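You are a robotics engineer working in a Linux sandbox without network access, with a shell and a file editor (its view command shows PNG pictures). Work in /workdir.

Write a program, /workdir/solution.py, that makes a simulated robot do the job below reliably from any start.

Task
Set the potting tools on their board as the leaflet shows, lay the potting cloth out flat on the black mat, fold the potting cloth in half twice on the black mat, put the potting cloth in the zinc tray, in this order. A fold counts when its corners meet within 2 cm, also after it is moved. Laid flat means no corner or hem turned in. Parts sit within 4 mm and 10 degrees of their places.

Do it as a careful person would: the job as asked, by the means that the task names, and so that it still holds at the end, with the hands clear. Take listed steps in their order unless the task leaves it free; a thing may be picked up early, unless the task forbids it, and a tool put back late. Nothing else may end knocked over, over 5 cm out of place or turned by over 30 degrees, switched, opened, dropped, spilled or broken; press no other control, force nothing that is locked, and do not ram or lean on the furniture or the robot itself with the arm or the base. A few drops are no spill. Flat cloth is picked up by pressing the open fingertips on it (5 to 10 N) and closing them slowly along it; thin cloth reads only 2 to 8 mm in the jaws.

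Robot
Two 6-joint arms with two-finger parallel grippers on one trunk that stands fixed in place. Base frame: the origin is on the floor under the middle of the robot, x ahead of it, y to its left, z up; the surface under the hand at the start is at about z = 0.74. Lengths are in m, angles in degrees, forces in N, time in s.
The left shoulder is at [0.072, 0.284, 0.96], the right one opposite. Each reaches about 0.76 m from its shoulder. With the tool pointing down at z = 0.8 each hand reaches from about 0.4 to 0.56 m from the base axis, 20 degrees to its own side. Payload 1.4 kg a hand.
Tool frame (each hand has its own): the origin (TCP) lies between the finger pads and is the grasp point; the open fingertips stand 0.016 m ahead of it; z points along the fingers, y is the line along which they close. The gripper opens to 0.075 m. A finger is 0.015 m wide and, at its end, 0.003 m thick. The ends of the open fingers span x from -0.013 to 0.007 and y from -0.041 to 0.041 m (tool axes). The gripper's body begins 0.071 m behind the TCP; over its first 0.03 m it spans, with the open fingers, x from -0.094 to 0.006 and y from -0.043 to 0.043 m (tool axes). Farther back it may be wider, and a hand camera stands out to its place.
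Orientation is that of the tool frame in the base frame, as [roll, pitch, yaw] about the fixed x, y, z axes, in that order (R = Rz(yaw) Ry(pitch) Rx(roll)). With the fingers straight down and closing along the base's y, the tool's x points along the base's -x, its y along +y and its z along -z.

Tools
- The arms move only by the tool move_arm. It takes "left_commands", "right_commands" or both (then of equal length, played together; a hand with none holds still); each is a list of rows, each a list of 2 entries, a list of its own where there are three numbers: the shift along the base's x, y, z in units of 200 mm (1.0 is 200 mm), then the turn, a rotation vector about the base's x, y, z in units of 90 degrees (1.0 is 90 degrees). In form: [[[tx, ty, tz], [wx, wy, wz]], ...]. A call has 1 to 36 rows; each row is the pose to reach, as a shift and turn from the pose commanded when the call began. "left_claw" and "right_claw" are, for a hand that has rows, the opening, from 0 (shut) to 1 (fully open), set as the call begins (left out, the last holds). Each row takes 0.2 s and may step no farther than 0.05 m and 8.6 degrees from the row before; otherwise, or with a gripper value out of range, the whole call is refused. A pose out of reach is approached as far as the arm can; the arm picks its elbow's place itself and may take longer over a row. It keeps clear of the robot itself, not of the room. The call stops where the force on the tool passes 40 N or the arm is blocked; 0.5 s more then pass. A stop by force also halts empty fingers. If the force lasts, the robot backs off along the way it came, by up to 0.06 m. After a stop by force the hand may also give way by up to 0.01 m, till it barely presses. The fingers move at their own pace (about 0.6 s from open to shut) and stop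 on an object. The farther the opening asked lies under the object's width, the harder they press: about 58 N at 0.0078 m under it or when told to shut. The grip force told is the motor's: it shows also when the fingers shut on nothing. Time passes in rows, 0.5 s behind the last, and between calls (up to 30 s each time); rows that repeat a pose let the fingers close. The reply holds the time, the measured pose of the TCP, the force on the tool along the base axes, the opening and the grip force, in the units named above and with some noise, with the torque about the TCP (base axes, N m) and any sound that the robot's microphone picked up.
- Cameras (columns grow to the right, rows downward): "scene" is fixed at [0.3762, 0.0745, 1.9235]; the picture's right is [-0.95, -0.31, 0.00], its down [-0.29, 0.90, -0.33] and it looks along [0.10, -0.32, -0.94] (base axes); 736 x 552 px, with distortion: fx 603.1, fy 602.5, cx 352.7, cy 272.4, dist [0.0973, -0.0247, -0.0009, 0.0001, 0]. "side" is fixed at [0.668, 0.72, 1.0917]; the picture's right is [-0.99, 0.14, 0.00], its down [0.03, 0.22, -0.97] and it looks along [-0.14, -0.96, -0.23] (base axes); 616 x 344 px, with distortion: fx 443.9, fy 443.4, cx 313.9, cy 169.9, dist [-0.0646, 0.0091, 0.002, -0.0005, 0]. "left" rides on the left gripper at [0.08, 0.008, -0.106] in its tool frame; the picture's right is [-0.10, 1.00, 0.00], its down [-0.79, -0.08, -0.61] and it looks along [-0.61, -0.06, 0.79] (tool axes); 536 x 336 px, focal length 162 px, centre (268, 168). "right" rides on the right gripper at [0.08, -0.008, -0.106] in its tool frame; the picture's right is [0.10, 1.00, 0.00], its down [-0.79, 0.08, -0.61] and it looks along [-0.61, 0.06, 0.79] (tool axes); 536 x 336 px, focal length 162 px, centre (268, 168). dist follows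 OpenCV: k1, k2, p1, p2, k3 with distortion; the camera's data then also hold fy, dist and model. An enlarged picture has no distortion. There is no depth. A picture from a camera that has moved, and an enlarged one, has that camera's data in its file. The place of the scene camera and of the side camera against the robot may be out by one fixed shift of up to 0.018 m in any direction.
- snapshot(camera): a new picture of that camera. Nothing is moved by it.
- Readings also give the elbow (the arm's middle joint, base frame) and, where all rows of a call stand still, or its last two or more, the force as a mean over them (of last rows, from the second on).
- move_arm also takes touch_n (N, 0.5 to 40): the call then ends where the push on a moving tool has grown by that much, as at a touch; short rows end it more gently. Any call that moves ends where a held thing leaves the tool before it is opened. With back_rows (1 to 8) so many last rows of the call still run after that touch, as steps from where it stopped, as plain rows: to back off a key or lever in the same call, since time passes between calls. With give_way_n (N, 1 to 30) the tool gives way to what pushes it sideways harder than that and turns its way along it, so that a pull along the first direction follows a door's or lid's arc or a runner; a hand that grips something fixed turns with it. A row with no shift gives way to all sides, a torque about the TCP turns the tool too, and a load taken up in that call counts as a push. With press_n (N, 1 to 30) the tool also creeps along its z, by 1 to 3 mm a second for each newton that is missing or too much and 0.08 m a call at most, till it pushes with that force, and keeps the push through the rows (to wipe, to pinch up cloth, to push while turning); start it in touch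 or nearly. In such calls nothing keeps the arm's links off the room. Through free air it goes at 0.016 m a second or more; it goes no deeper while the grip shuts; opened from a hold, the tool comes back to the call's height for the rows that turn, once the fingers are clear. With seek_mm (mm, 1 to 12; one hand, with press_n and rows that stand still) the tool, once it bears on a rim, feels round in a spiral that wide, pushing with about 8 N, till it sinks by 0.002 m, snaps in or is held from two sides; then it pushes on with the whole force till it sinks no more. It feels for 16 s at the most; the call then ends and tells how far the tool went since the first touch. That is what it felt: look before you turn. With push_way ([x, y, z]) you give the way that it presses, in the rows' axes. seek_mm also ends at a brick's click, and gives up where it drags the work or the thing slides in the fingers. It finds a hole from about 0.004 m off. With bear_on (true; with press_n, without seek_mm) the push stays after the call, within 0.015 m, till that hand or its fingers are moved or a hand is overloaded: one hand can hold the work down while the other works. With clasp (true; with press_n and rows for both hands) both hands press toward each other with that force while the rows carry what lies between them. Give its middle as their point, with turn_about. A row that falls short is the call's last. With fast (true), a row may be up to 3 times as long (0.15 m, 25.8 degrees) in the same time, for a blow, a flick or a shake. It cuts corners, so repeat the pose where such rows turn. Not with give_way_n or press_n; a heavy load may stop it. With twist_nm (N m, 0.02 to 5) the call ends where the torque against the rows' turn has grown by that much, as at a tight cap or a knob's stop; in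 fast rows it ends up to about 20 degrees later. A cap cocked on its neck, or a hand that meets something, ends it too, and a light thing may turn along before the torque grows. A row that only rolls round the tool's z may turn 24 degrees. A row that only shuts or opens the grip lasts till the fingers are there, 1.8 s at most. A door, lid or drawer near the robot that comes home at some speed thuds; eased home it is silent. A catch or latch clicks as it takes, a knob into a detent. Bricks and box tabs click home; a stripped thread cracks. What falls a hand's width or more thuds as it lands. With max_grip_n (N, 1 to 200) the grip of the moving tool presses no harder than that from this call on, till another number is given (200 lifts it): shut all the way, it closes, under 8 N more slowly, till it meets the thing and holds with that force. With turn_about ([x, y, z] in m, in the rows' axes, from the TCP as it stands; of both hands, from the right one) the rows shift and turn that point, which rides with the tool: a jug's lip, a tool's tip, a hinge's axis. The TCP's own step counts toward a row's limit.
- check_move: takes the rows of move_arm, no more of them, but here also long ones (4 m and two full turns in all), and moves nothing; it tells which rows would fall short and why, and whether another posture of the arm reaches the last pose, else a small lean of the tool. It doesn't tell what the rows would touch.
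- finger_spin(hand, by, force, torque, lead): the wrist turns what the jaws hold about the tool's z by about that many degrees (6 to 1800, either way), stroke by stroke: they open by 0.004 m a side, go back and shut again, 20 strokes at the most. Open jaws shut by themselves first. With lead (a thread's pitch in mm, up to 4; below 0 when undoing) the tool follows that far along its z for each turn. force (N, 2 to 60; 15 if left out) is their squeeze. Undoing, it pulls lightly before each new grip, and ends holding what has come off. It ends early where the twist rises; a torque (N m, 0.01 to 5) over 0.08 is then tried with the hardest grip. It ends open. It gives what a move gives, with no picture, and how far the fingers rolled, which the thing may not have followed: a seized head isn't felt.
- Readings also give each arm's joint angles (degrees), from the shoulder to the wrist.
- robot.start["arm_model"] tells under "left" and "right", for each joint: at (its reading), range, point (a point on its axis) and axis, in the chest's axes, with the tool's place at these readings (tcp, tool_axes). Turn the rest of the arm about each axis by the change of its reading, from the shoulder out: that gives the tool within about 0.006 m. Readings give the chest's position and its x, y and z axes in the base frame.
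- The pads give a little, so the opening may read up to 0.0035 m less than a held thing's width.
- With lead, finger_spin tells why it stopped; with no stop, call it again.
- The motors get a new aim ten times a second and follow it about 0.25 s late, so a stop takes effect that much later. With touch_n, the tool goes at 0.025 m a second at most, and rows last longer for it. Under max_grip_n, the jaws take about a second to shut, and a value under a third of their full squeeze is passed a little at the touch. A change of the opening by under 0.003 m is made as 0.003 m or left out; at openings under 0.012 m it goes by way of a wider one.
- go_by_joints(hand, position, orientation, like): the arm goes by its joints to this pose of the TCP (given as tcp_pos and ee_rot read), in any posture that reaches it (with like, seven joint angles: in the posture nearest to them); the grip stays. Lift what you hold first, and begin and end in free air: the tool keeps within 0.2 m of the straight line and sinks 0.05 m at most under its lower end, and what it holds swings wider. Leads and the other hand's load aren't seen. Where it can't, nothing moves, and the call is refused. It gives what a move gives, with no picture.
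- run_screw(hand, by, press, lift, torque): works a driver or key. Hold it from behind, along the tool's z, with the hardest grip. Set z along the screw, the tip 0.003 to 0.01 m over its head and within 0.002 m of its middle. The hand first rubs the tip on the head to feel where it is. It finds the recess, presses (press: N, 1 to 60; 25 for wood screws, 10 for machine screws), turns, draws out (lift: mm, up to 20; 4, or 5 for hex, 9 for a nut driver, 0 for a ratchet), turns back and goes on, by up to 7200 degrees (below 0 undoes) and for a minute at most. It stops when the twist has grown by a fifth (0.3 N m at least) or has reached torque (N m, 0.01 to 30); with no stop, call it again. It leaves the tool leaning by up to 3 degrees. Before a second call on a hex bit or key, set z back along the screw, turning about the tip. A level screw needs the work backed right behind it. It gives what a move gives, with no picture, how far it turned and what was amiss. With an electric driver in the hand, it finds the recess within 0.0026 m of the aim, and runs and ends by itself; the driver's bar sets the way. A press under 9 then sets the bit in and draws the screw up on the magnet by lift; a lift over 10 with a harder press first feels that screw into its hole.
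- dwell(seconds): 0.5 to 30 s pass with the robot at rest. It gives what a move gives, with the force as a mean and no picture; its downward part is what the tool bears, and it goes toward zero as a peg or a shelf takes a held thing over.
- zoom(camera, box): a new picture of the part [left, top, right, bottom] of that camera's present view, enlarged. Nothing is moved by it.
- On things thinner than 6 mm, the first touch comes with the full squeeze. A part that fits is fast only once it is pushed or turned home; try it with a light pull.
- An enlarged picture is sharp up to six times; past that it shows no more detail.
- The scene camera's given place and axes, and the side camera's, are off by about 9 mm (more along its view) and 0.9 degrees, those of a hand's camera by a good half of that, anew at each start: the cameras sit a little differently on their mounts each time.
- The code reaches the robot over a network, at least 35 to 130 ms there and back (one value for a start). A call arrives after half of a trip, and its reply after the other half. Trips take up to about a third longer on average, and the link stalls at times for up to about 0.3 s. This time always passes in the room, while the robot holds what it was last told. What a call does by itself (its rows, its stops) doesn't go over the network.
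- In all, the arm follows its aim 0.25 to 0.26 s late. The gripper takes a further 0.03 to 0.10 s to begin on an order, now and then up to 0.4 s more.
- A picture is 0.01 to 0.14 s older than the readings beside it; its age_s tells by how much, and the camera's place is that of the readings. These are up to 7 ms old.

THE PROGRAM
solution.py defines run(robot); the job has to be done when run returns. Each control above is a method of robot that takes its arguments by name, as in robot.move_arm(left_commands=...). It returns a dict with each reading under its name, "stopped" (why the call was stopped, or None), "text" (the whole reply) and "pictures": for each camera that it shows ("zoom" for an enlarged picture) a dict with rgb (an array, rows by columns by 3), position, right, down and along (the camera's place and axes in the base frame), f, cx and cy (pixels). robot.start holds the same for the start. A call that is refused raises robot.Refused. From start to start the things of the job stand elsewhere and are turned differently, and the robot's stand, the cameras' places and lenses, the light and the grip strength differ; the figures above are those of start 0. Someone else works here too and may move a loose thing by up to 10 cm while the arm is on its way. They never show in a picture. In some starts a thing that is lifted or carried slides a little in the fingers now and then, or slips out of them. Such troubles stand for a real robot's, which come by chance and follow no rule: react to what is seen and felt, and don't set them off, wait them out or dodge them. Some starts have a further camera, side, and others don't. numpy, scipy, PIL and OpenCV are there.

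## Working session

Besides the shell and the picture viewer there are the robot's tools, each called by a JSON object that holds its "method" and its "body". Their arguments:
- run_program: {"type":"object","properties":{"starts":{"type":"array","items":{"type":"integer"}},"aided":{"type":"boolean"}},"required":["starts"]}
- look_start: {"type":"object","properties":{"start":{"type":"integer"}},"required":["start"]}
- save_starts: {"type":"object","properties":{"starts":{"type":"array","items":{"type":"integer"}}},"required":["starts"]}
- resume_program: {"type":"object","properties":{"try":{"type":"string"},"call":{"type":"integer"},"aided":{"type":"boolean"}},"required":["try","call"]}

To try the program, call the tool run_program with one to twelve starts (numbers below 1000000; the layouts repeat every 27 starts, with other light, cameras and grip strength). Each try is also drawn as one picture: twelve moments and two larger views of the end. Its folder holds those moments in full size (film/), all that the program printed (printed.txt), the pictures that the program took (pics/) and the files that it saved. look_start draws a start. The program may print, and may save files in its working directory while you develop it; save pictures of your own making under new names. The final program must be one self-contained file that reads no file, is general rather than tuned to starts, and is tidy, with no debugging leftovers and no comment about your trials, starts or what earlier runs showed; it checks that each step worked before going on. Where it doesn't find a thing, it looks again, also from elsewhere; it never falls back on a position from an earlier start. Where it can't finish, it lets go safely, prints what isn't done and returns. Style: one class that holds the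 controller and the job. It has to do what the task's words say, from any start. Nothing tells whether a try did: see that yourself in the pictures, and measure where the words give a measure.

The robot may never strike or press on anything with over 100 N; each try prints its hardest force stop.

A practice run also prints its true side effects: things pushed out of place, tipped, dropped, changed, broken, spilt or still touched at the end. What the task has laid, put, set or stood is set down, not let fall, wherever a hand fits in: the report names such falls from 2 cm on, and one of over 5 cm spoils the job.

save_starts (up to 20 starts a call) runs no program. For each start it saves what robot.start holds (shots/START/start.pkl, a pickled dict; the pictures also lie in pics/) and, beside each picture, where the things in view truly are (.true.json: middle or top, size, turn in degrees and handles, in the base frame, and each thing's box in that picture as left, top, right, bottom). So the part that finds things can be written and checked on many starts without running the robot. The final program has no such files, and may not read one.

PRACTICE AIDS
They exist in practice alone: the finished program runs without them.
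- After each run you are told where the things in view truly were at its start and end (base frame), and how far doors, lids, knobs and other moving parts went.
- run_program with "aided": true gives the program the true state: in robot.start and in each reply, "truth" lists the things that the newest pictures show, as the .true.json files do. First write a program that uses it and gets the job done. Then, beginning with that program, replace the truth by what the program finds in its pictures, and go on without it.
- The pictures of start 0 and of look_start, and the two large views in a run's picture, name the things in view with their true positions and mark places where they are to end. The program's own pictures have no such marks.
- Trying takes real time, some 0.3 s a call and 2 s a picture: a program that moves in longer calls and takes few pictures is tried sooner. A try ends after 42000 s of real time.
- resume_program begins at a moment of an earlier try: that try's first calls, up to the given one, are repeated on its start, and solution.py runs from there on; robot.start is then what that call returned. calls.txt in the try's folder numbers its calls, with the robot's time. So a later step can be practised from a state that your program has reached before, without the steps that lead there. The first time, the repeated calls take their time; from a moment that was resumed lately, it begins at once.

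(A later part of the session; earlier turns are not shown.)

```bash
cd /workdir && ./mk.sh clib ilib plib q2 && cat src/p_cloth.py
```

```text
    # ------------------------------------------------------------ handling the cloth

    def zoom_on(self, name, points):
        """An enlarged picture that holds these points."""
        if name in HANDS:
            whole = NS(T=self.where(name) @ true_mount(name, self.errors[name]), **HAND_LENS)
        else:
            whole = moved_camera(self.scene, self.scene_pose)
        pixels, size = project(whole, points).reshape(-1, 2), 2 * whole.c + 1 if name in HANDS else whole.rgb.shape[1::-1]
        return self.picture(name, [*np.clip(pixels.min(0), 0, np.subtract(size, 30)), *np.clip(pixels.max(0), 30, size)])

    def look_at_cloth(self, name="scene", near=None, half=0.36):
        """The cloth as a camera shows it round the mat or round a place, or None."""
        grid = lift_to(plan_points(self.mat[:2, 3] if near is None else near, half), MAT_Z + 0.002)
        cam = self.zoom_on(name, grid[::len(grid) - 1, ::len(grid) - 1].reshape(-1, 3))
        hidden = cam.covered.astype(np.uint8)
        paint_hull(hidden, cam, apply(self.board, box_corners([0, 0, -0.01], [*BOARD_HALF + 0.003, 0.011])))
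        for part in [s for parts in self.item_solids().values() for s in parts]:
            paint_hull(hidden, cam, apply(part.T, box_corners([0, 0, 0], part.half + part.radius * np.array([1, 1, 0]))))
        pixels = project(cam, grid)
        tones, unknown = sample(cam.tones, pixels), (sample(hidden, pixels) > 0) | ~in_view(cam, pixels)
        unknown[[0, -1]] = unknown[:, [0, -1]] = True
        unknown |= apply(inverse(self.table_frame()), grid)[..., 0] < -MAT_HALF[0] - 0.012
        on_mat = (np.abs(apply(inverse(self.mat), grid)[..., :2]) < MAT_HALF).all(2)
        bare = on_mat & ~unknown & (tones[..., 0] - tones[..., 1] < 0.13)
        if bare.sum() > 2000:
            tones[..., :2] -= np.median(tones[bare], 0)[:2] - 0.02
        view = cloth_view(grid[0, 0, :2], tones, unknown, near)
        if view: view.rgb = sample(cam.rgb, pixels); view.tones = tones; view.unk = unknown  # DEV
        return view

    def pinch_options(self, hand, point, along, gap, play=0.2, moves=(), height=MAT_Z):
        """Tool poses that set both fingertips on the mat, closing about along a heading, and can go on by these moves; and their costs."""
        options = [(off, hand_axes(along + off + side, lean)) for off in np.unique([-play, 0, play])
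                   for side in (-math.pi / 2, math.pi / 2) for lean in np.radians(np.arange(-28, 41, 4))]
        T = tip_poses(np.array([R for _, R in options]), lift_to(point, height))
        slack, room = self.pose_quality(hand, T, gap, skip=("table", OTHER[hand]))
        for move in [pose(p=0.05 * UP), *moves]:
            slack = np.minimum(slack, self.angles_for(hand, move @ T)[1])
        return T, (3 * np.abs([off for off, _ in options]) + 4 * (1 + T[:, 2, 2]) + 4 * np.maximum(0.25 - slack, 0)
                   + 60 * np.maximum(0.025 - room, 0) + 50 * ((slack < 0.03) | (room < 0.006)))

    def pinch_pose(self, hand, point, along, gap, play=0.2):
        T, cost = self.pinch_options(hand, point, along, gap, play)
        return T[cost.argmin()], float(cost.min())

    def pinch_pair(self, points, along, gap):
        """Poses for both hands to pinch at their points side by side, and their cost."""
        (A, a), (B, b) = (self.pinch_options(h, points[h], along, gap, 0.0) for h in HANDS)
        i, k = np.nonzero(a[:, None] + b < 50)
        if not len(i):
            return None, math.inf
        cost = a[i] + b[k] + 2 * crowding(self.arms_apart({"left": A[i], "right": B[k]}, gap))
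        return {"left": A[i[cost.argmin()]], "right": B[k[cost.argmin()]]}, float(cost.min())

    def work_jaws(self, hands, gap, rows=1, **options):
        """Sets the opening while the arms keep their aim."""
        call = {}
        for h in hands:
            call[h + "_commands"], call[h + "_claw"] = [[[0, 0, 0], [0, 0, 0]]] * rows, min(1.0, gap / FULL_GAP)
        self.reading = self.robot.move_arm(**call, **options)
        for h in hands:
            self.aim_lost[h] = bool(self.aim_lost[h] or self.reading["stopped"] or "press_n" in options)

    def push(self, hands, force):
        """Options of a move that keep the fingertips pressed straight down."""
        return {"press_n": force, "push_way": unit(sum(unit(give(h, self.motor_angles(h))[1]) for h in hands)).tolist()}

    def touch_down(self, poses, gap, force, within=0.01):
        """Sets the open fingertips of one or both hands on the cloth, this near their places along the closing line, and presses."""
        aims = dict(poses)
        for _ in range(3):
            self.follow({h: [shifted(T, 0.014 * UP)] for h, T in aims.items()}, 0.03)
            for h, T in aims.items():
                self.settle(h, shifted(T, 0.014 * UP), 0.0015, 2)
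            self.follow({h: [shifted(T, 0.001 * UP)] for h, T in aims.items()}, 0.008, free=False, still=1)
            misses = {h: (self.tip(h) - apply(poses[h], FINGERTIP)) * [1, 1, 0] for h in aims}
            aims = {h: shifted(T, -0.7 * misses[h]) for h, T in aims.items() if abs(misses[h] @ T[:3, 1]) > within}
            if not aims:
                break
            log('   again', {h: np.round(misses[h] * 1e3, 1) for h in aims})  # DEV
        self.trail = [{h: self.tip(h) for h in poses}]  # DEV
        angles = {h: self.angles_for(h, shifted(self.where(h), np.clip(T[2, 3] - 0.001 - self.where(h)[2, 3], -0.004, 0) * UP))[0] for h, T in poses.items()}
        self.play({h: [q + force * give(h, q)[0]] for h, q in angles.items()})
        self.work_jaws(poses, gap, 2, **self.push(poses, force))
        self.trail.append({h: self.tip(h) for h in poses})  # DEV

    def pinch(self, poses, gap, lift=0.025, within=0.01):
        """Presses the open fingertips on the cloth and shuts them slowly; tells whether they hold cloth."""
        self.touch_down(poses, gap, 7, within)
        for grip in (6, 25):
            self.work_jaws(poses, 0, max_grip_n=grip, **self.push(poses, 7))
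        self.trail.append({h: self.tip(h) for h in poses})  # DEV
        self.follow({h: [shifted(self.where(h), lift * UP)] for h in poses}, 0.015)
        for h, T in poses.items(): log('   pinch', h, 'lean', round(np.degrees(np.arccos(-T[2, 2]))), self.gap(h), np.round((np.array([t[h] for t in self.trail]) - apply(T, FINGERTIP)) * 1e3).astype(int).tolist())  # DEV
        return all(map(self.holds_cloth, poses))

    def stroke(self, hand, T, by, gap, swing=0.0):
        """Presses the fingertips on the cloth and draws it along the mat, turning it as well."""
        self.travel(hand, shifted(T, 0.05 * UP), gap, still=0)
        self.touch_down({hand: T}, gap, 3)
        start, by, count = self.where(hand), lift_to(by, 0.0), math.ceil(max(norm(by) / 0.01 + 0.4, abs(swing) / 0.07))
        parts = np.arange(1, count + 1) / count
        path = tip_poses(np.array([turn(s * swing * UP) @ start[:3, :3] for s in parts]), self.tip(hand) + np.outer(parts, by + STROKE_LAG * unit(by)))
        self.aim[hand] = self.motor_angles(hand)
        self.play({hand: list(self.angles_for(hand, path)[0])}, **self.push([hand], 3))
        self.trail.append({hand: self.tip(hand)})  # DEV
        self.follow({hand: [shifted(self.where(hand), 0.05 * UP)]}, 0.02, still=0)
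        log('   stroke', hand, np.round(by * 1e3), round(np.degrees(swing)), np.round((np.array([t[hand] for t in self.trail]) - apply(T, FINGERTIP)) * 1e3).astype(int).tolist())  # DEV

    def holds_cloth(self, hand):
        return 0.001 < self.gap(hand) < 0.03

    def cloth_shift(self, hand, view, point):
        """How far the cloth round a point lies from where a view showed it, as a hand's camera sees it; None if it is not that cloth."""
        near = self.look_at_cloth(hand, point, 0.06)
        if near is None:
            return None
        known = (near.unknown == 0).astype(np.float32)
        wider = plan_sample(view, view.red, plan_points(point, 0.075))
        scores = np.nan_to_num(cv2.matchTemplate(wider, near.red, cv2.TM_CCOEFF_NORMED, mask=known), posinf=0, neginf=0)
        scores = cv2.resize(scores, None, fx=4, fy=4, interpolation=cv2.INTER_CUBIC)
        shift = 0.015 - ((np.array(cv2.minMaxLoc(scores)[3]) + 0.5) / 4 - 0.5) * PLAN_STEP
        log('   shift', hand, np.round(shift * 1e3, 1), '%.2f' % scores.max(), 'known %.2f' % known.mean()); dev_near(self, near, view, point)  # DEV
        return shift if scores.max() > 0.6 and np.abs(shift).max() < 0.013 else None

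    def let_go(self, hands, gap=0.04):
        self.work_jaws(hands, gap)
        self.follow({h: [shifted(self.where(h), 0.07 * UP)] for h in hands}, 0.025, still=0)

    def stretch(self, longest):
        """Draws the hands apart until the cloth between them is taut; gives the length that it has between them."""
        poses = {h: self.where(h) for h in HANDS}
        span = self.tip("left") - self.tip("right")
        wanted = reached = norm(span)
        while wanted < longest and wanted - reached < 0.02 and all(map(self.holds_cloth, HANDS)):
            wanted += 0.03
            self.follow({h: [shifted(poses[h], SIDE[h] * unit(span) * (wanted - norm(span)) / 2)] for h in HANDS}, 0.02, free=False)
            reached = norm(self.tip("left") - self.tip("right"))
        log('   stretch %.3f -> %.3f %.3f' % (norm(span), wanted, reached), self.gap('left'), self.gap('right'))  # DEV
        return reached - 0.6 * (wanted - reached)

    # ------------------------------------------------------------ laying the cloth down

    def ground_costs(self):
        """A map of how unfit each place round the mat is for the cloth, and one of the room that a hand has there."""
        grid = box_grid(self.mat[:2, 3], (0.6, 0.6), 0.01, MAT_Z + 0.008)
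        parts = self.furniture()
        tall = [s for group in self.item_solids().values() for s in group if s.half[2] > 0.015]

        def away(solids, z=0.0):
            return np.min([distance_to(s, grid + z * UP) for s in solids] + [np.ones(len(grid))], 0)

        def within(distance, margin):
            return np.clip(1 - distance / margin, 0, 1)

        off_mat, tray = distance_to(solid(self.mat, (*MAT_HALF, 0.1)), grid), [solid(self.tray, (*TRAY_HALF, TRAY_RIM))]
        platform = away([solid(pose(p=PLATFORM[0]), PLATFORM[1] + [0, 0, 0.1])])
        front = apply(inverse(self.table_frame()), grid)[:, 0] + MAT_HALF[0] + 0.012
        cost = (np.clip(off_mat / 0.015 + 0.5, 0, 1) + 8 * np.maximum(off_mat, 0) + 6 * within(away(tray), 0.015)
                + 15 * within(away(parts["board"]), 0.02) + 15 * within(away(tall), 0.06) + 6 * within(platform, 0.02)
                + 6 * within(away(parts["leaflet"], 0.03), 0.02) + 4 * within(front, 0.01))
        room = np.min([away(tray + parts["board"]), away(tall) - 0.03, platform - 0.02, front + 0.01], 0)
        return NS(origin=grid[0, :2], cost=cost.reshape(121, 121), room=room.reshape(121, 121))

    def lay_options(self, hands, span, outline, drag):
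        """Places to lay the cloth, best first. The hands end a span apart; outline(s) is the cloth's half width s behind them."""
        ground = self.ground_costs()

        behind, widths = np.array(outline).T
        s = np.linspace(behind[0], behind[-1], 13)
        shape = np.array([(-b, w * k) for b, w in zip(s, np.interp(s, behind, widths)) for k in np.linspace(-1, 1, 13)])
        trail = shape[-13:] - [drag, 0]
        middles = box_grid(self.mat[:2, 3], (0.15, 0.15), 0.01)[:, :2]
        options = []
        for way in heading(self.mat[:, 0]) + np.radians(np.arange(0, 360, 10)):
            m = direction(way)
            axes, fronts = np.array([m, across(m)]), middles + m * behind[-1] / 2
            common = (map_value(ground, ground.cost, fronts[:, None] + shape @ axes).mean(1)
                      + 0.04 * map_value(ground, ground.cost, fronts[:, None] + trail @ axes).mean(1)
                      + 0.1 * np.linalg.norm(middles - self.mat[:2, 3], axis=1))
            for side in (1, -1) if len(hands) == 2 else (0,):
                if side * m[0] < -0.2:
                    continue
                cost, ends = common + 0.1 * (1 - side * m[0]) * abs(side), {}
                for h in hands:
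                    ends[h] = fronts + side * SIDE[h] * across(m) * span / 2
                    last, first = (np.linalg.norm(p - SHOULDER[h][:2], axis=1) for p in (ends[h], ends[h] - m * behind[-1]))
                    cost = cost + (4 * np.maximum(last - 0.63, 0) + 20 * np.maximum(last - 0.68, 0) + 6 * np.maximum(0.2 - last, 0)
                                   + 3 * np.maximum(first - 0.63, 0) + 20 * np.maximum(first - 0.72, 0) + 6 * np.maximum(0.19 - first, 0)
                                   + 12 * np.maximum(0.03 - map_value(ground, ground.room, ends[h]), 0))
                k = cost.argmin()
                options.append(NS(cost=float(cost[k]), way=m, side=side, ends={h: ends[h][k] for h in hands}))
        return sorted(options, key=lambda o: o.cost)

    def lay_route(self, end, way, length, drag, ground=MAT_Z):
        """Where a hand goes to trail hanging cloth of this length onto the ground and to end at a place."""
        steps = [(-length - drag - 0.015, length + 0.035), (-length - drag, length - 0.02), (-length + 0.02, length - 0.04),
                 (-0.025, 0.025), (0.0, 0.005)]
        return [np.r_[end + s * way, ground + z] for s, z in steps]

    def lay_down(self, options, length, grips):
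        """Takes the hanging cloth to the first place that the arms can serve and lays it there; gives that place."""
        starts = {h: self.where(h) for h in grips}
        for option, drag in [(o, d) for o in options[:4] for d in (0.07, 0.035, 0.0)] + [(o, 0.0) for o in options[4:12]]:
            routes = {h: self.lay_route(option.ends[h], option.way, length, drag) for h in grips}
            if any(distance_to(solid(pose(p=PLATFORM[0]), PLATFORM[1] + [0, 0, 1]), r[0]) < 0.025 for r in routes.values()):
                continue
            axes = {h: [turn([0, 0, heading(-option.way) - grips[h].inward]) @ grips[h].axes] * 5 for h in grips}
            plans, cost = self.plan_routes(starts, routes, axes)
            if cost < 50:
                log('   lay', 'way %.0f' % np.degrees(heading(option.way)), 'cost %.2f %.1f' % (option.cost, cost), 'drag', drag, 'len %.2f' % length, list(option.ends.values()))  # DEV
                self.follow(plans, 0.03, free=False)
                return option
        return None

    # ------------------------------------------------------------ spreading the cloth

    def choose_grips(self, view, trailing, rng, noise):
        """The two points of the outline that are most worth holding, each with its hand."""
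        def worth(c):
            out = c.tip - view.middle
            return (c.own + 0.25 * np.clip((2.0 - c.angle) / 0.5, 0, 1) + 1.5 * norm(out) + rng.normal(0, noise)
                    + (0.3 * np.clip(unit(out) @ trailing, -0.5, 0.5) if trailing is not None else 0))

        rated = [(worth(c), c) for c in view.corners]
        pairs = []
        for (worth_a, a), (worth_b, b) in itertools.permutations(rated, 2):
            span = a.tip - b.tip
            length = norm(span)
            score = worth_a + worth_b - 8 * max(0.2 - length, 0) - 0.35 * (1 - span[1] / length)
            if view.share > 0.35:
                score += 0.6 * (0.28 < length < 0.41 and hem_between(view, a, b)) - 1.2 * (length > 0.42)
            if span[1] > -0.3 * length and length > 0.1:
                pairs.append((score, {"left": a, "right": b}))
        best = None
        for score, pair in sorted(pairs, key=lambda p: -p[0])[:10]:
            if best is not None and score < best[0]:
                break
            grips = {h: self.corner_grip(h, view, pair[h], pair[OTHER[h]].tip) for h in HANDS}
            score -= sum(0.15 * g.effort + 8 * max(g.cost - 0.04, 0) for g in grips.values())
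            if max(g.effort for g in grips.values()) < 50 and (best is None or score > best[0]):
                if self.arms_apart({h: grips[h].pose[None] for h in HANDS}, PINCH_GAP).min() > 0.025:
                    best = (score, grips)

    def corner_grip(self, hand, view, corner, toward):
        """A pinch at a corner that closes along the hem leading toward another place."""
        other = unit(toward - corner.tip)
        along = max(corner.sides, key=lambda s: s @ other) if corner.angle > 1.1 else unit(sum(corner.sides))
        best = None
        for k, way in enumerate([along, unit(sum(corner.sides)), across(along)]):
            grip = grip_by_corner(view, corner, heading(way), PINCH_GAP, 0.0 if corner.own > 0.5 and k != 1 else 0.5)
            grip.pose, grip.effort = self.pinch_pose(hand, grip.point, grip.along, PINCH_GAP)
            grip.effort += 1.5 * k
            best = grip if best is None or grip.effort < best.effort else best
            if best.effort < 1.5:
                break
        best.corner, best.toward, best.axes = corner, toward, best.pose[:3, :3]
        return best

    def take_corner(self, hand, grip):
        """Looks at a corner once more and pinches it; gives the grip that holds, or None."""
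        for attempt in range(3):
            view = self.look_at_cloth("scene", grip.corner.tip, 0.12)
            seen = [c for c in (view.corners if view else []) if norm(c.tip - grip.corner.tip) < 0.045]
            if not seen:
                self.travel(hand, shifted(grip.pose, 0.1 * UP), PINCH_GAP)
                view = self.look_at_cloth(hand, grip.corner.tip, 0.1)
                seen = [c for c in (view.corners if view else []) if norm(c.tip - grip.corner.tip) < 0.045]
                log('   hand cam', hand, len(seen))  # DEV
            if seen:
                corner = min(seen, key=lambda c: norm(c.tip - grip.corner.tip) - 0.015 * c.own)
                again = self.corner_grip(hand, view, corner, grip.toward)
                log('   moved', hand, np.round((again.point - grip.point) * 1e3), 'own %.1f' % corner.own)  # DEV
                grip = again if again.effort < 50 else grip
            inside = unit(sum(grip.corner.sides))
            T = shifted(grip.pose, np.r_[0.006 * attempt * inside, 0])
            self.travel(hand, shifted(T, 0.07 * UP), PINCH_GAP + 0.005 * attempt, still=0)
            if self.pinch({hand: T}, PINCH_GAP + 0.005 * attempt):
                return grip
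            self.let_go([hand], PINCH_GAP)
        return None

    def single_grip(self, view, rng):
        """A pinch for one hand at some place of the outline that it can reach."""
        marks = [NS(tip=p, sides=(unit(view.middle - p),) * 2, angle=0.0, own=0.0) for p in view.outline[rng.integers(len(view.outline), size=6)]]
        grips = [(h, self.corner_grip(h, view, c, view.middle)) for c in view.corners + marks for h in HANDS]
        hand, grip = min(grips, key=lambda g: 0.15 * g[1].effort - g[1].corner.own + rng.normal(0, 0.4))
        return {hand: grip} if grip.effort < 50 else None

    def lay_from_one_hand(self, hand, grip):
        """Draws the cloth over the mat with the one hand that holds it."""
        grip.inward = heading(self.mat[:2, 3] - self.tip(hand)[:2])
        self.carry({hand: [np.r_[(self.tip(hand)[:2] + self.mat[:2, 3]) / 2, max(self.tip(hand)[2], MAT_Z + 0.25)]]})
        return self.lay_down(self.lay_options([hand], 0.0, [(0.0, 0.03), (0.34, 0.14)], 0.07), 0.36, {hand: grip})

    def lay_from_both_hands(self, view, held):
        """Lifts the cloth, draws it taut and lays it down, if it can with the side that lay up still up."""
        span, middle = held["left"].point - held["right"].point, (held["left"].point + held["right"].point) / 2
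        body = (view.middle - middle) @ across(unit(span))
        width = norm(self.tip("left") - self.tip("right"))
        first = self.lay_options(HANDS, 0.28, [(-0.01, 0.185), (0.35, 0.185)], 0.07)[0]
        line = first.ends["left"] - first.ends["right"]
        over = (first.ends["left"] + first.ends["right"]) / 2 - 0.18 * first.way
        up = {h: np.r_[self.tip(h)[:2] + 0.3 * (view.middle - middle), MAT_Z + 0.16] for h in HANDS}
        high = {h: np.r_[over + SIDE[h] * unit(line) * max(width, min(width + 0.04, 0.2)) / 2, MAT_Z + 0.41] for h in HANDS}
        swing = turn([0, 0, wrap(heading(line) - heading(span))])
        if not self.carry({h: [up[h], high[h]] for h in HANDS}, {h: [held[h].axes, swing @ held[h].axes] for h in HANDS}):
            log('   NO LIFT')  # DEV
            return None
        width = self.stretch(0.47)
        if not all(map(self.holds_cloth, HANDS)):
            return None
        dev_hang(self)  # DEV
        length = float(np.interp(width, [0.15, 0.25, 0.33, 0.40], [0.42, 0.355, 0.35, 0.27]))
        outline = [(-0.012, max(width / 2 + 0.04, 0.15)), (length, np.interp(width, [0.32, 0.38], [0.185, 0.02]))]
        options = sorted(self.lay_options(HANDS, width, outline, 0.07), key=lambda o: o.cost + 0.6 * (o.side * body < -0.05))
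        log('   flip', round(body, 3), options[0].side)  # DEV
        for side in (options[0].side, -options[0].side):
            for h in HANDS:
                held[h].inward = heading(span) + side * math.pi / 2
            laid = self.lay_down([o for o in options if o.side == side], length, held)
            if laid:
                return laid
        return None

    def put_down(self, gap=0.04):
        """Brings whatever cloth the hands still hold down to the mat, and lets go."""
        hands = [h for h in HANDS if self.gap(h) < 0.03 and np.abs(self.motor_angles(h) - PARKED).max() > 0.1]
        for _ in range(3):
            high = [h for h in hands if self.holds_cloth(h) and self.tip(h)[2] > MAT_Z + 0.03]
            if high:
                inward = self.mat[:2, 3] - np.mean([self.tip(h)[:2] for h in high], 0)
                log('   put down', high)  # DEV
                any(self.carry({h: [np.r_[self.tip(h)[:2] + s * inward, MAT_Z + 0.015]] for h in high}, free=False) for s in (0.7, 1.0, 0.3, 0.0))
        if hands:
            self.let_go(hands, gap)

    def spread_once(self, view, grips):
        """Takes the cloth by two corners, or by one, and lays it down anew; gives the way that its free side trails."""
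        held = {}
        for hand in sorted(grips, key=lambda h: -grips[h].corner.own):
            grip = self.take_corner(hand, grips[hand])
            if grip is not None:
                held[hand] = grip
                if len(held) == 1:
                    self.carry({hand: [self.tip(hand) + np.r_[0.02 * unit(grip.toward - grip.point), 0]]}, still=0)
        laid = self.lay_from_both_hands(view, held) if len(held) == 2 else None
        holding = [h for h in held if self.holds_cloth(h)]
        if len(holding) == 1 and (self.tip(holding[0])[2] > MAT_Z + 0.08 or view.share < 0.5 or len(grips) == 1):
            self.work_jaws([OTHER[holding[0]]], PINCH_GAP)
            self.park([OTHER[holding[0]]])
            laid = self.lay_from_one_hand(holding[0], held[holding[0]])
        self.put_down()
        return laid and -laid.way

    # ------------------------------------------------------------ smoothing the cloth

    def cloth_in_sight(self):
        """The cloth as the scene camera shows it with the arms out of the way, wherever it lies on the table; or None."""
        self.park()
        self.track_furniture(self.picture("scene"))
        for middle in (None, *apply(self.table_frame(), [[0, 0.4, 0], [0, -0.4, 0]])[:, :2]):
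            view = self.look_at_cloth("scene", middle)
            if view is not None and view.share > 0.08:
                return view
        return None

    def best_square(self, corners):
        """The corners of the nearest good place on the mat for the outspread cloth."""
        ground, middle = self.ground_costs(), corners.mean(0)
        yaw = heading(sum(direction(heading(c - middle) - k * math.pi / 2) for k, c in enumerate(corners)))
        middles, options = box_grid(self.mat[:2, 3], (0.08, 0.08), 0.008)[:, :2], []
        for swing in np.radians(np.arange(-44, 45, 4)):
            cost = (8 * self.footprint_costs(ground, middles, direction(yaw + swing + math.pi / 4), (CLOTH_SIDE / 2 + 0.01,) * 2)
                    + np.linalg.norm(middles - middle, axis=1) + 0.2 * abs(swing) + 4 * np.maximum(middles[:, 0] - 0.5, 0))
            options.append((cost.min(), middles[cost.argmin()], yaw + swing))
        _, middle, yaw = min(options, key=lambda o: o[0])
        return np.array([middle + CLOTH_SIDE / math.sqrt(2) * direction(yaw + k * math.pi / 2) for k in range(4)])

    def draw_cloth(self, point, by, swing=0.0, gap=STROKE_GAP, height=MAT_Z):
        """Strokes the cloth from a point by a shift and a turn, with the hand that is best for it; tells whether one could."""
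        options, moves = [], [flat_pose(*point + s * by, 0.0, s * swing) @ pose(p=-lift_to(point, 0.0)) for s in (0.5, 1.0)]
        for hand, off in itertools.product(HANDS, (0.0, 0.4, -0.4, 0.8, -0.8, 1.2, -1.2)):
            T, cost = self.pinch_options(hand, point, heading(point - SHOULDER[hand][:2]) + math.pi / 2 + off, gap, 0.0, moves, height)
            _, room = self.pose_quality(hand, np.array(moves) @ T[cost.argmin()], gap, ("table", OTHER[hand]))
            options.append((cost.min() + 0.1 * abs(off) + norm(point - SHOULDER[hand][:2]) + 50 * (room.min() < 0.006), hand, T[cost.argmin()]))
        cost, hand, T = min(options, key=lambda o: o[0])
        if cost < 50:
            self.stroke(hand, T, by, gap, swing)
        return cost < 50

    def smooth(self, view):
        """Strokes the cloth outward at its corners until it lies square on the mat; gives the last view and whether it does."""
        worn, least = np.zeros(4), []
        for _ in range(14):
            state = squareness(view)
            goal = self.best_square(state.corners)
            order = np.argsort([heading(turn(-heading(self.mat[:, 0]) * UP)[:2, :2] @ (c - state.middle)) for c in state.corners])
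            astray = np.linalg.norm(goal - state.corners, axis=1).max()
            dev_smooth(self, view, state, astray)  # DEV
            least.append(min(least[-1:] + [max(state.flaw, 0.4 * astray)]))
            if least[-1] < FLAT_FLAW and max(state.flaw, 0.4 * astray) < FLAT_FLAW:
                return view, True
            if view.share < 0.8 or (len(least) > 5 and least[-1] > least[-6] - 0.002):
                break
            out = np.array([unit(c - goal.mean(0)) for c in goal])
            hidden = np.maximum(state.missing, np.maximum(state.notches, np.roll(state.notches, 1)))
            short = np.maximum(state.short, 0)
            need = (np.roll(hidden, 2) + 0.5 * hidden + 0.4 * np.maximum(state.slack, 0) + 0.3 * (short + np.roll(short, 1))
                    + 0.5 * ((goal - state.corners) * out).sum(1))
            for k in np.argsort(-(need + 0.01) * 0.45 ** worn[np.argsort(order)]):
                by = goal[k] - state.corners[k] + out[k] * min(0.008 + 1.5 * hidden[k - 2], 0.05)
                outward = float(np.clip(by @ out[k], 0.016, 0.08))
                by = outward * out[k] + np.clip(by @ across(out[k]), -outward, outward) * across(out[k])
                point = state.corners[k] - out[k] * (0.036 + state.missing[k])
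                if self.draw_cloth(point, by):
                    worn = 0.7 * worn + (order == k)
                    break
            view = self.cloth_in_sight()
            if view is None:
                break
        return view, view is not None and squareness(view).flaw < 1.4 * FLAT_FLAW

    def lay_flat(self):
        """Lays the cloth out until it lies flat on the mat; gives the view of it, or None."""
        rng, trailing, failed, self.heap = np.random.default_rng(int(self.reading["clock"])), None, 0, []
        for _ in range(14):
            view = self.cloth_in_sight()
            if view is not None and view.share > 0.85 and squareness(view).flaw < 0.07:
                view, flat = self.smooth(view)
                if flat:
                    return view
            if view is None:
                continue
            grips = (failed < 3 and self.choose_grips(view, trailing, rng, 0.05 + 0.15 * failed)) or self.single_grip(view, rng)
            dev_round(self, view, grips)  # DEV
            trailing = self.spread_once(view, grips) if grips else None
            failed = (failed + 1) % 4 if trailing is None else 0
        return None
```

{"method": "resume_program", "body": {"try": "035_start1", "call": 690, "aided": true}}

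```text
start 1: the program ran to its end; ended at 1365 s after 133 calls; force stops 0; side effects: none; picture: runs/040_start1/film.png
truly, at the start (base frame, m): tool board middle [0.442, 0.427, 0.751], turned -147.0 degrees; red mini spade middle [0.462, -0.362, 0.753], turned -13.0 degrees; yellow mini rake middle [0.497, -0.204, 0.754], turned -13.0 degrees; blue mini brush middle [0.448, -0.414, 0.753], turned -13.0 degrees; purple mini dibber middle [0.484, -0.256, 0.753], turned -13.0 degrees; white mini fork middle [0.474, -0.309, 0.753], turned -13.0 degrees; squeeze bottle middle [0.593, -0.374, 0.807], turned -103.0 degrees; air blower middle [0.576, -0.446, 0.8], turned -103.0 degrees; sealed powder tub middle [0.609, -0.302, 0.767], turned -103.0 degrees; twine spool middle [0.625, -0.23, 0.769], turned -103.0 degrees; potting cloth middle [0.44, 0.089, 0.764], its own corners [[0.339, 0.162, 0.743], [0.428, 0.092, 0.743], [0.546, 0.012, 0.743], [0.366, 0.131, 0.77]], 20% lying open; black mat top [0.436, 0.1, 0.742], turned -90.0 degrees; kit tray top [0.518, -0.319, 0.744], turned -103.0 degrees; zinc tray middle [0.518, -0.319, 0.748], turned -103.0 degrees
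truly, at the end (base frame, m): tool board middle [0.406, 0.495, 0.751], turned -148.0 degrees; red mini spade middle [0.332, 0.625, 0.763], turned -148.0 degrees; yellow mini rake middle [0.355, 0.591, 0.765], turned -148.0 degrees; blue mini brush middle [0.375, 0.557, 0.764], turned -148.0 degrees; purple mini dibber middle [0.396, 0.527, 0.764], turned -148.0 degrees; white mini fork middle [0.415, 0.489, 0.764], turned -148.0 degrees; squeeze bottle middle [0.514, 0.404, 0.813], turned -146.0 degrees; air blower middle [0.444, 0.359, 0.806], turned -146.0 degrees; sealed powder tub middle [0.478, 0.462, 0.773], turned -147.0 degrees; twine spool middle [0.407, 0.416, 0.774], turned -146.0 degrees; potting cloth middle [0.504, -0.349, 0.748], its own corners [[0.452, -0.235, 0.748], [0.478, -0.231, 0.745], [0.453, -0.236, 0.745], [0.451, -0.236, 0.746]], 27% lying open; black mat top [0.436, 0.1, 0.742], turned -90.0 degrees; kit tray top [0.505, -0.358, 0.744], turned -103.0 degrees
```

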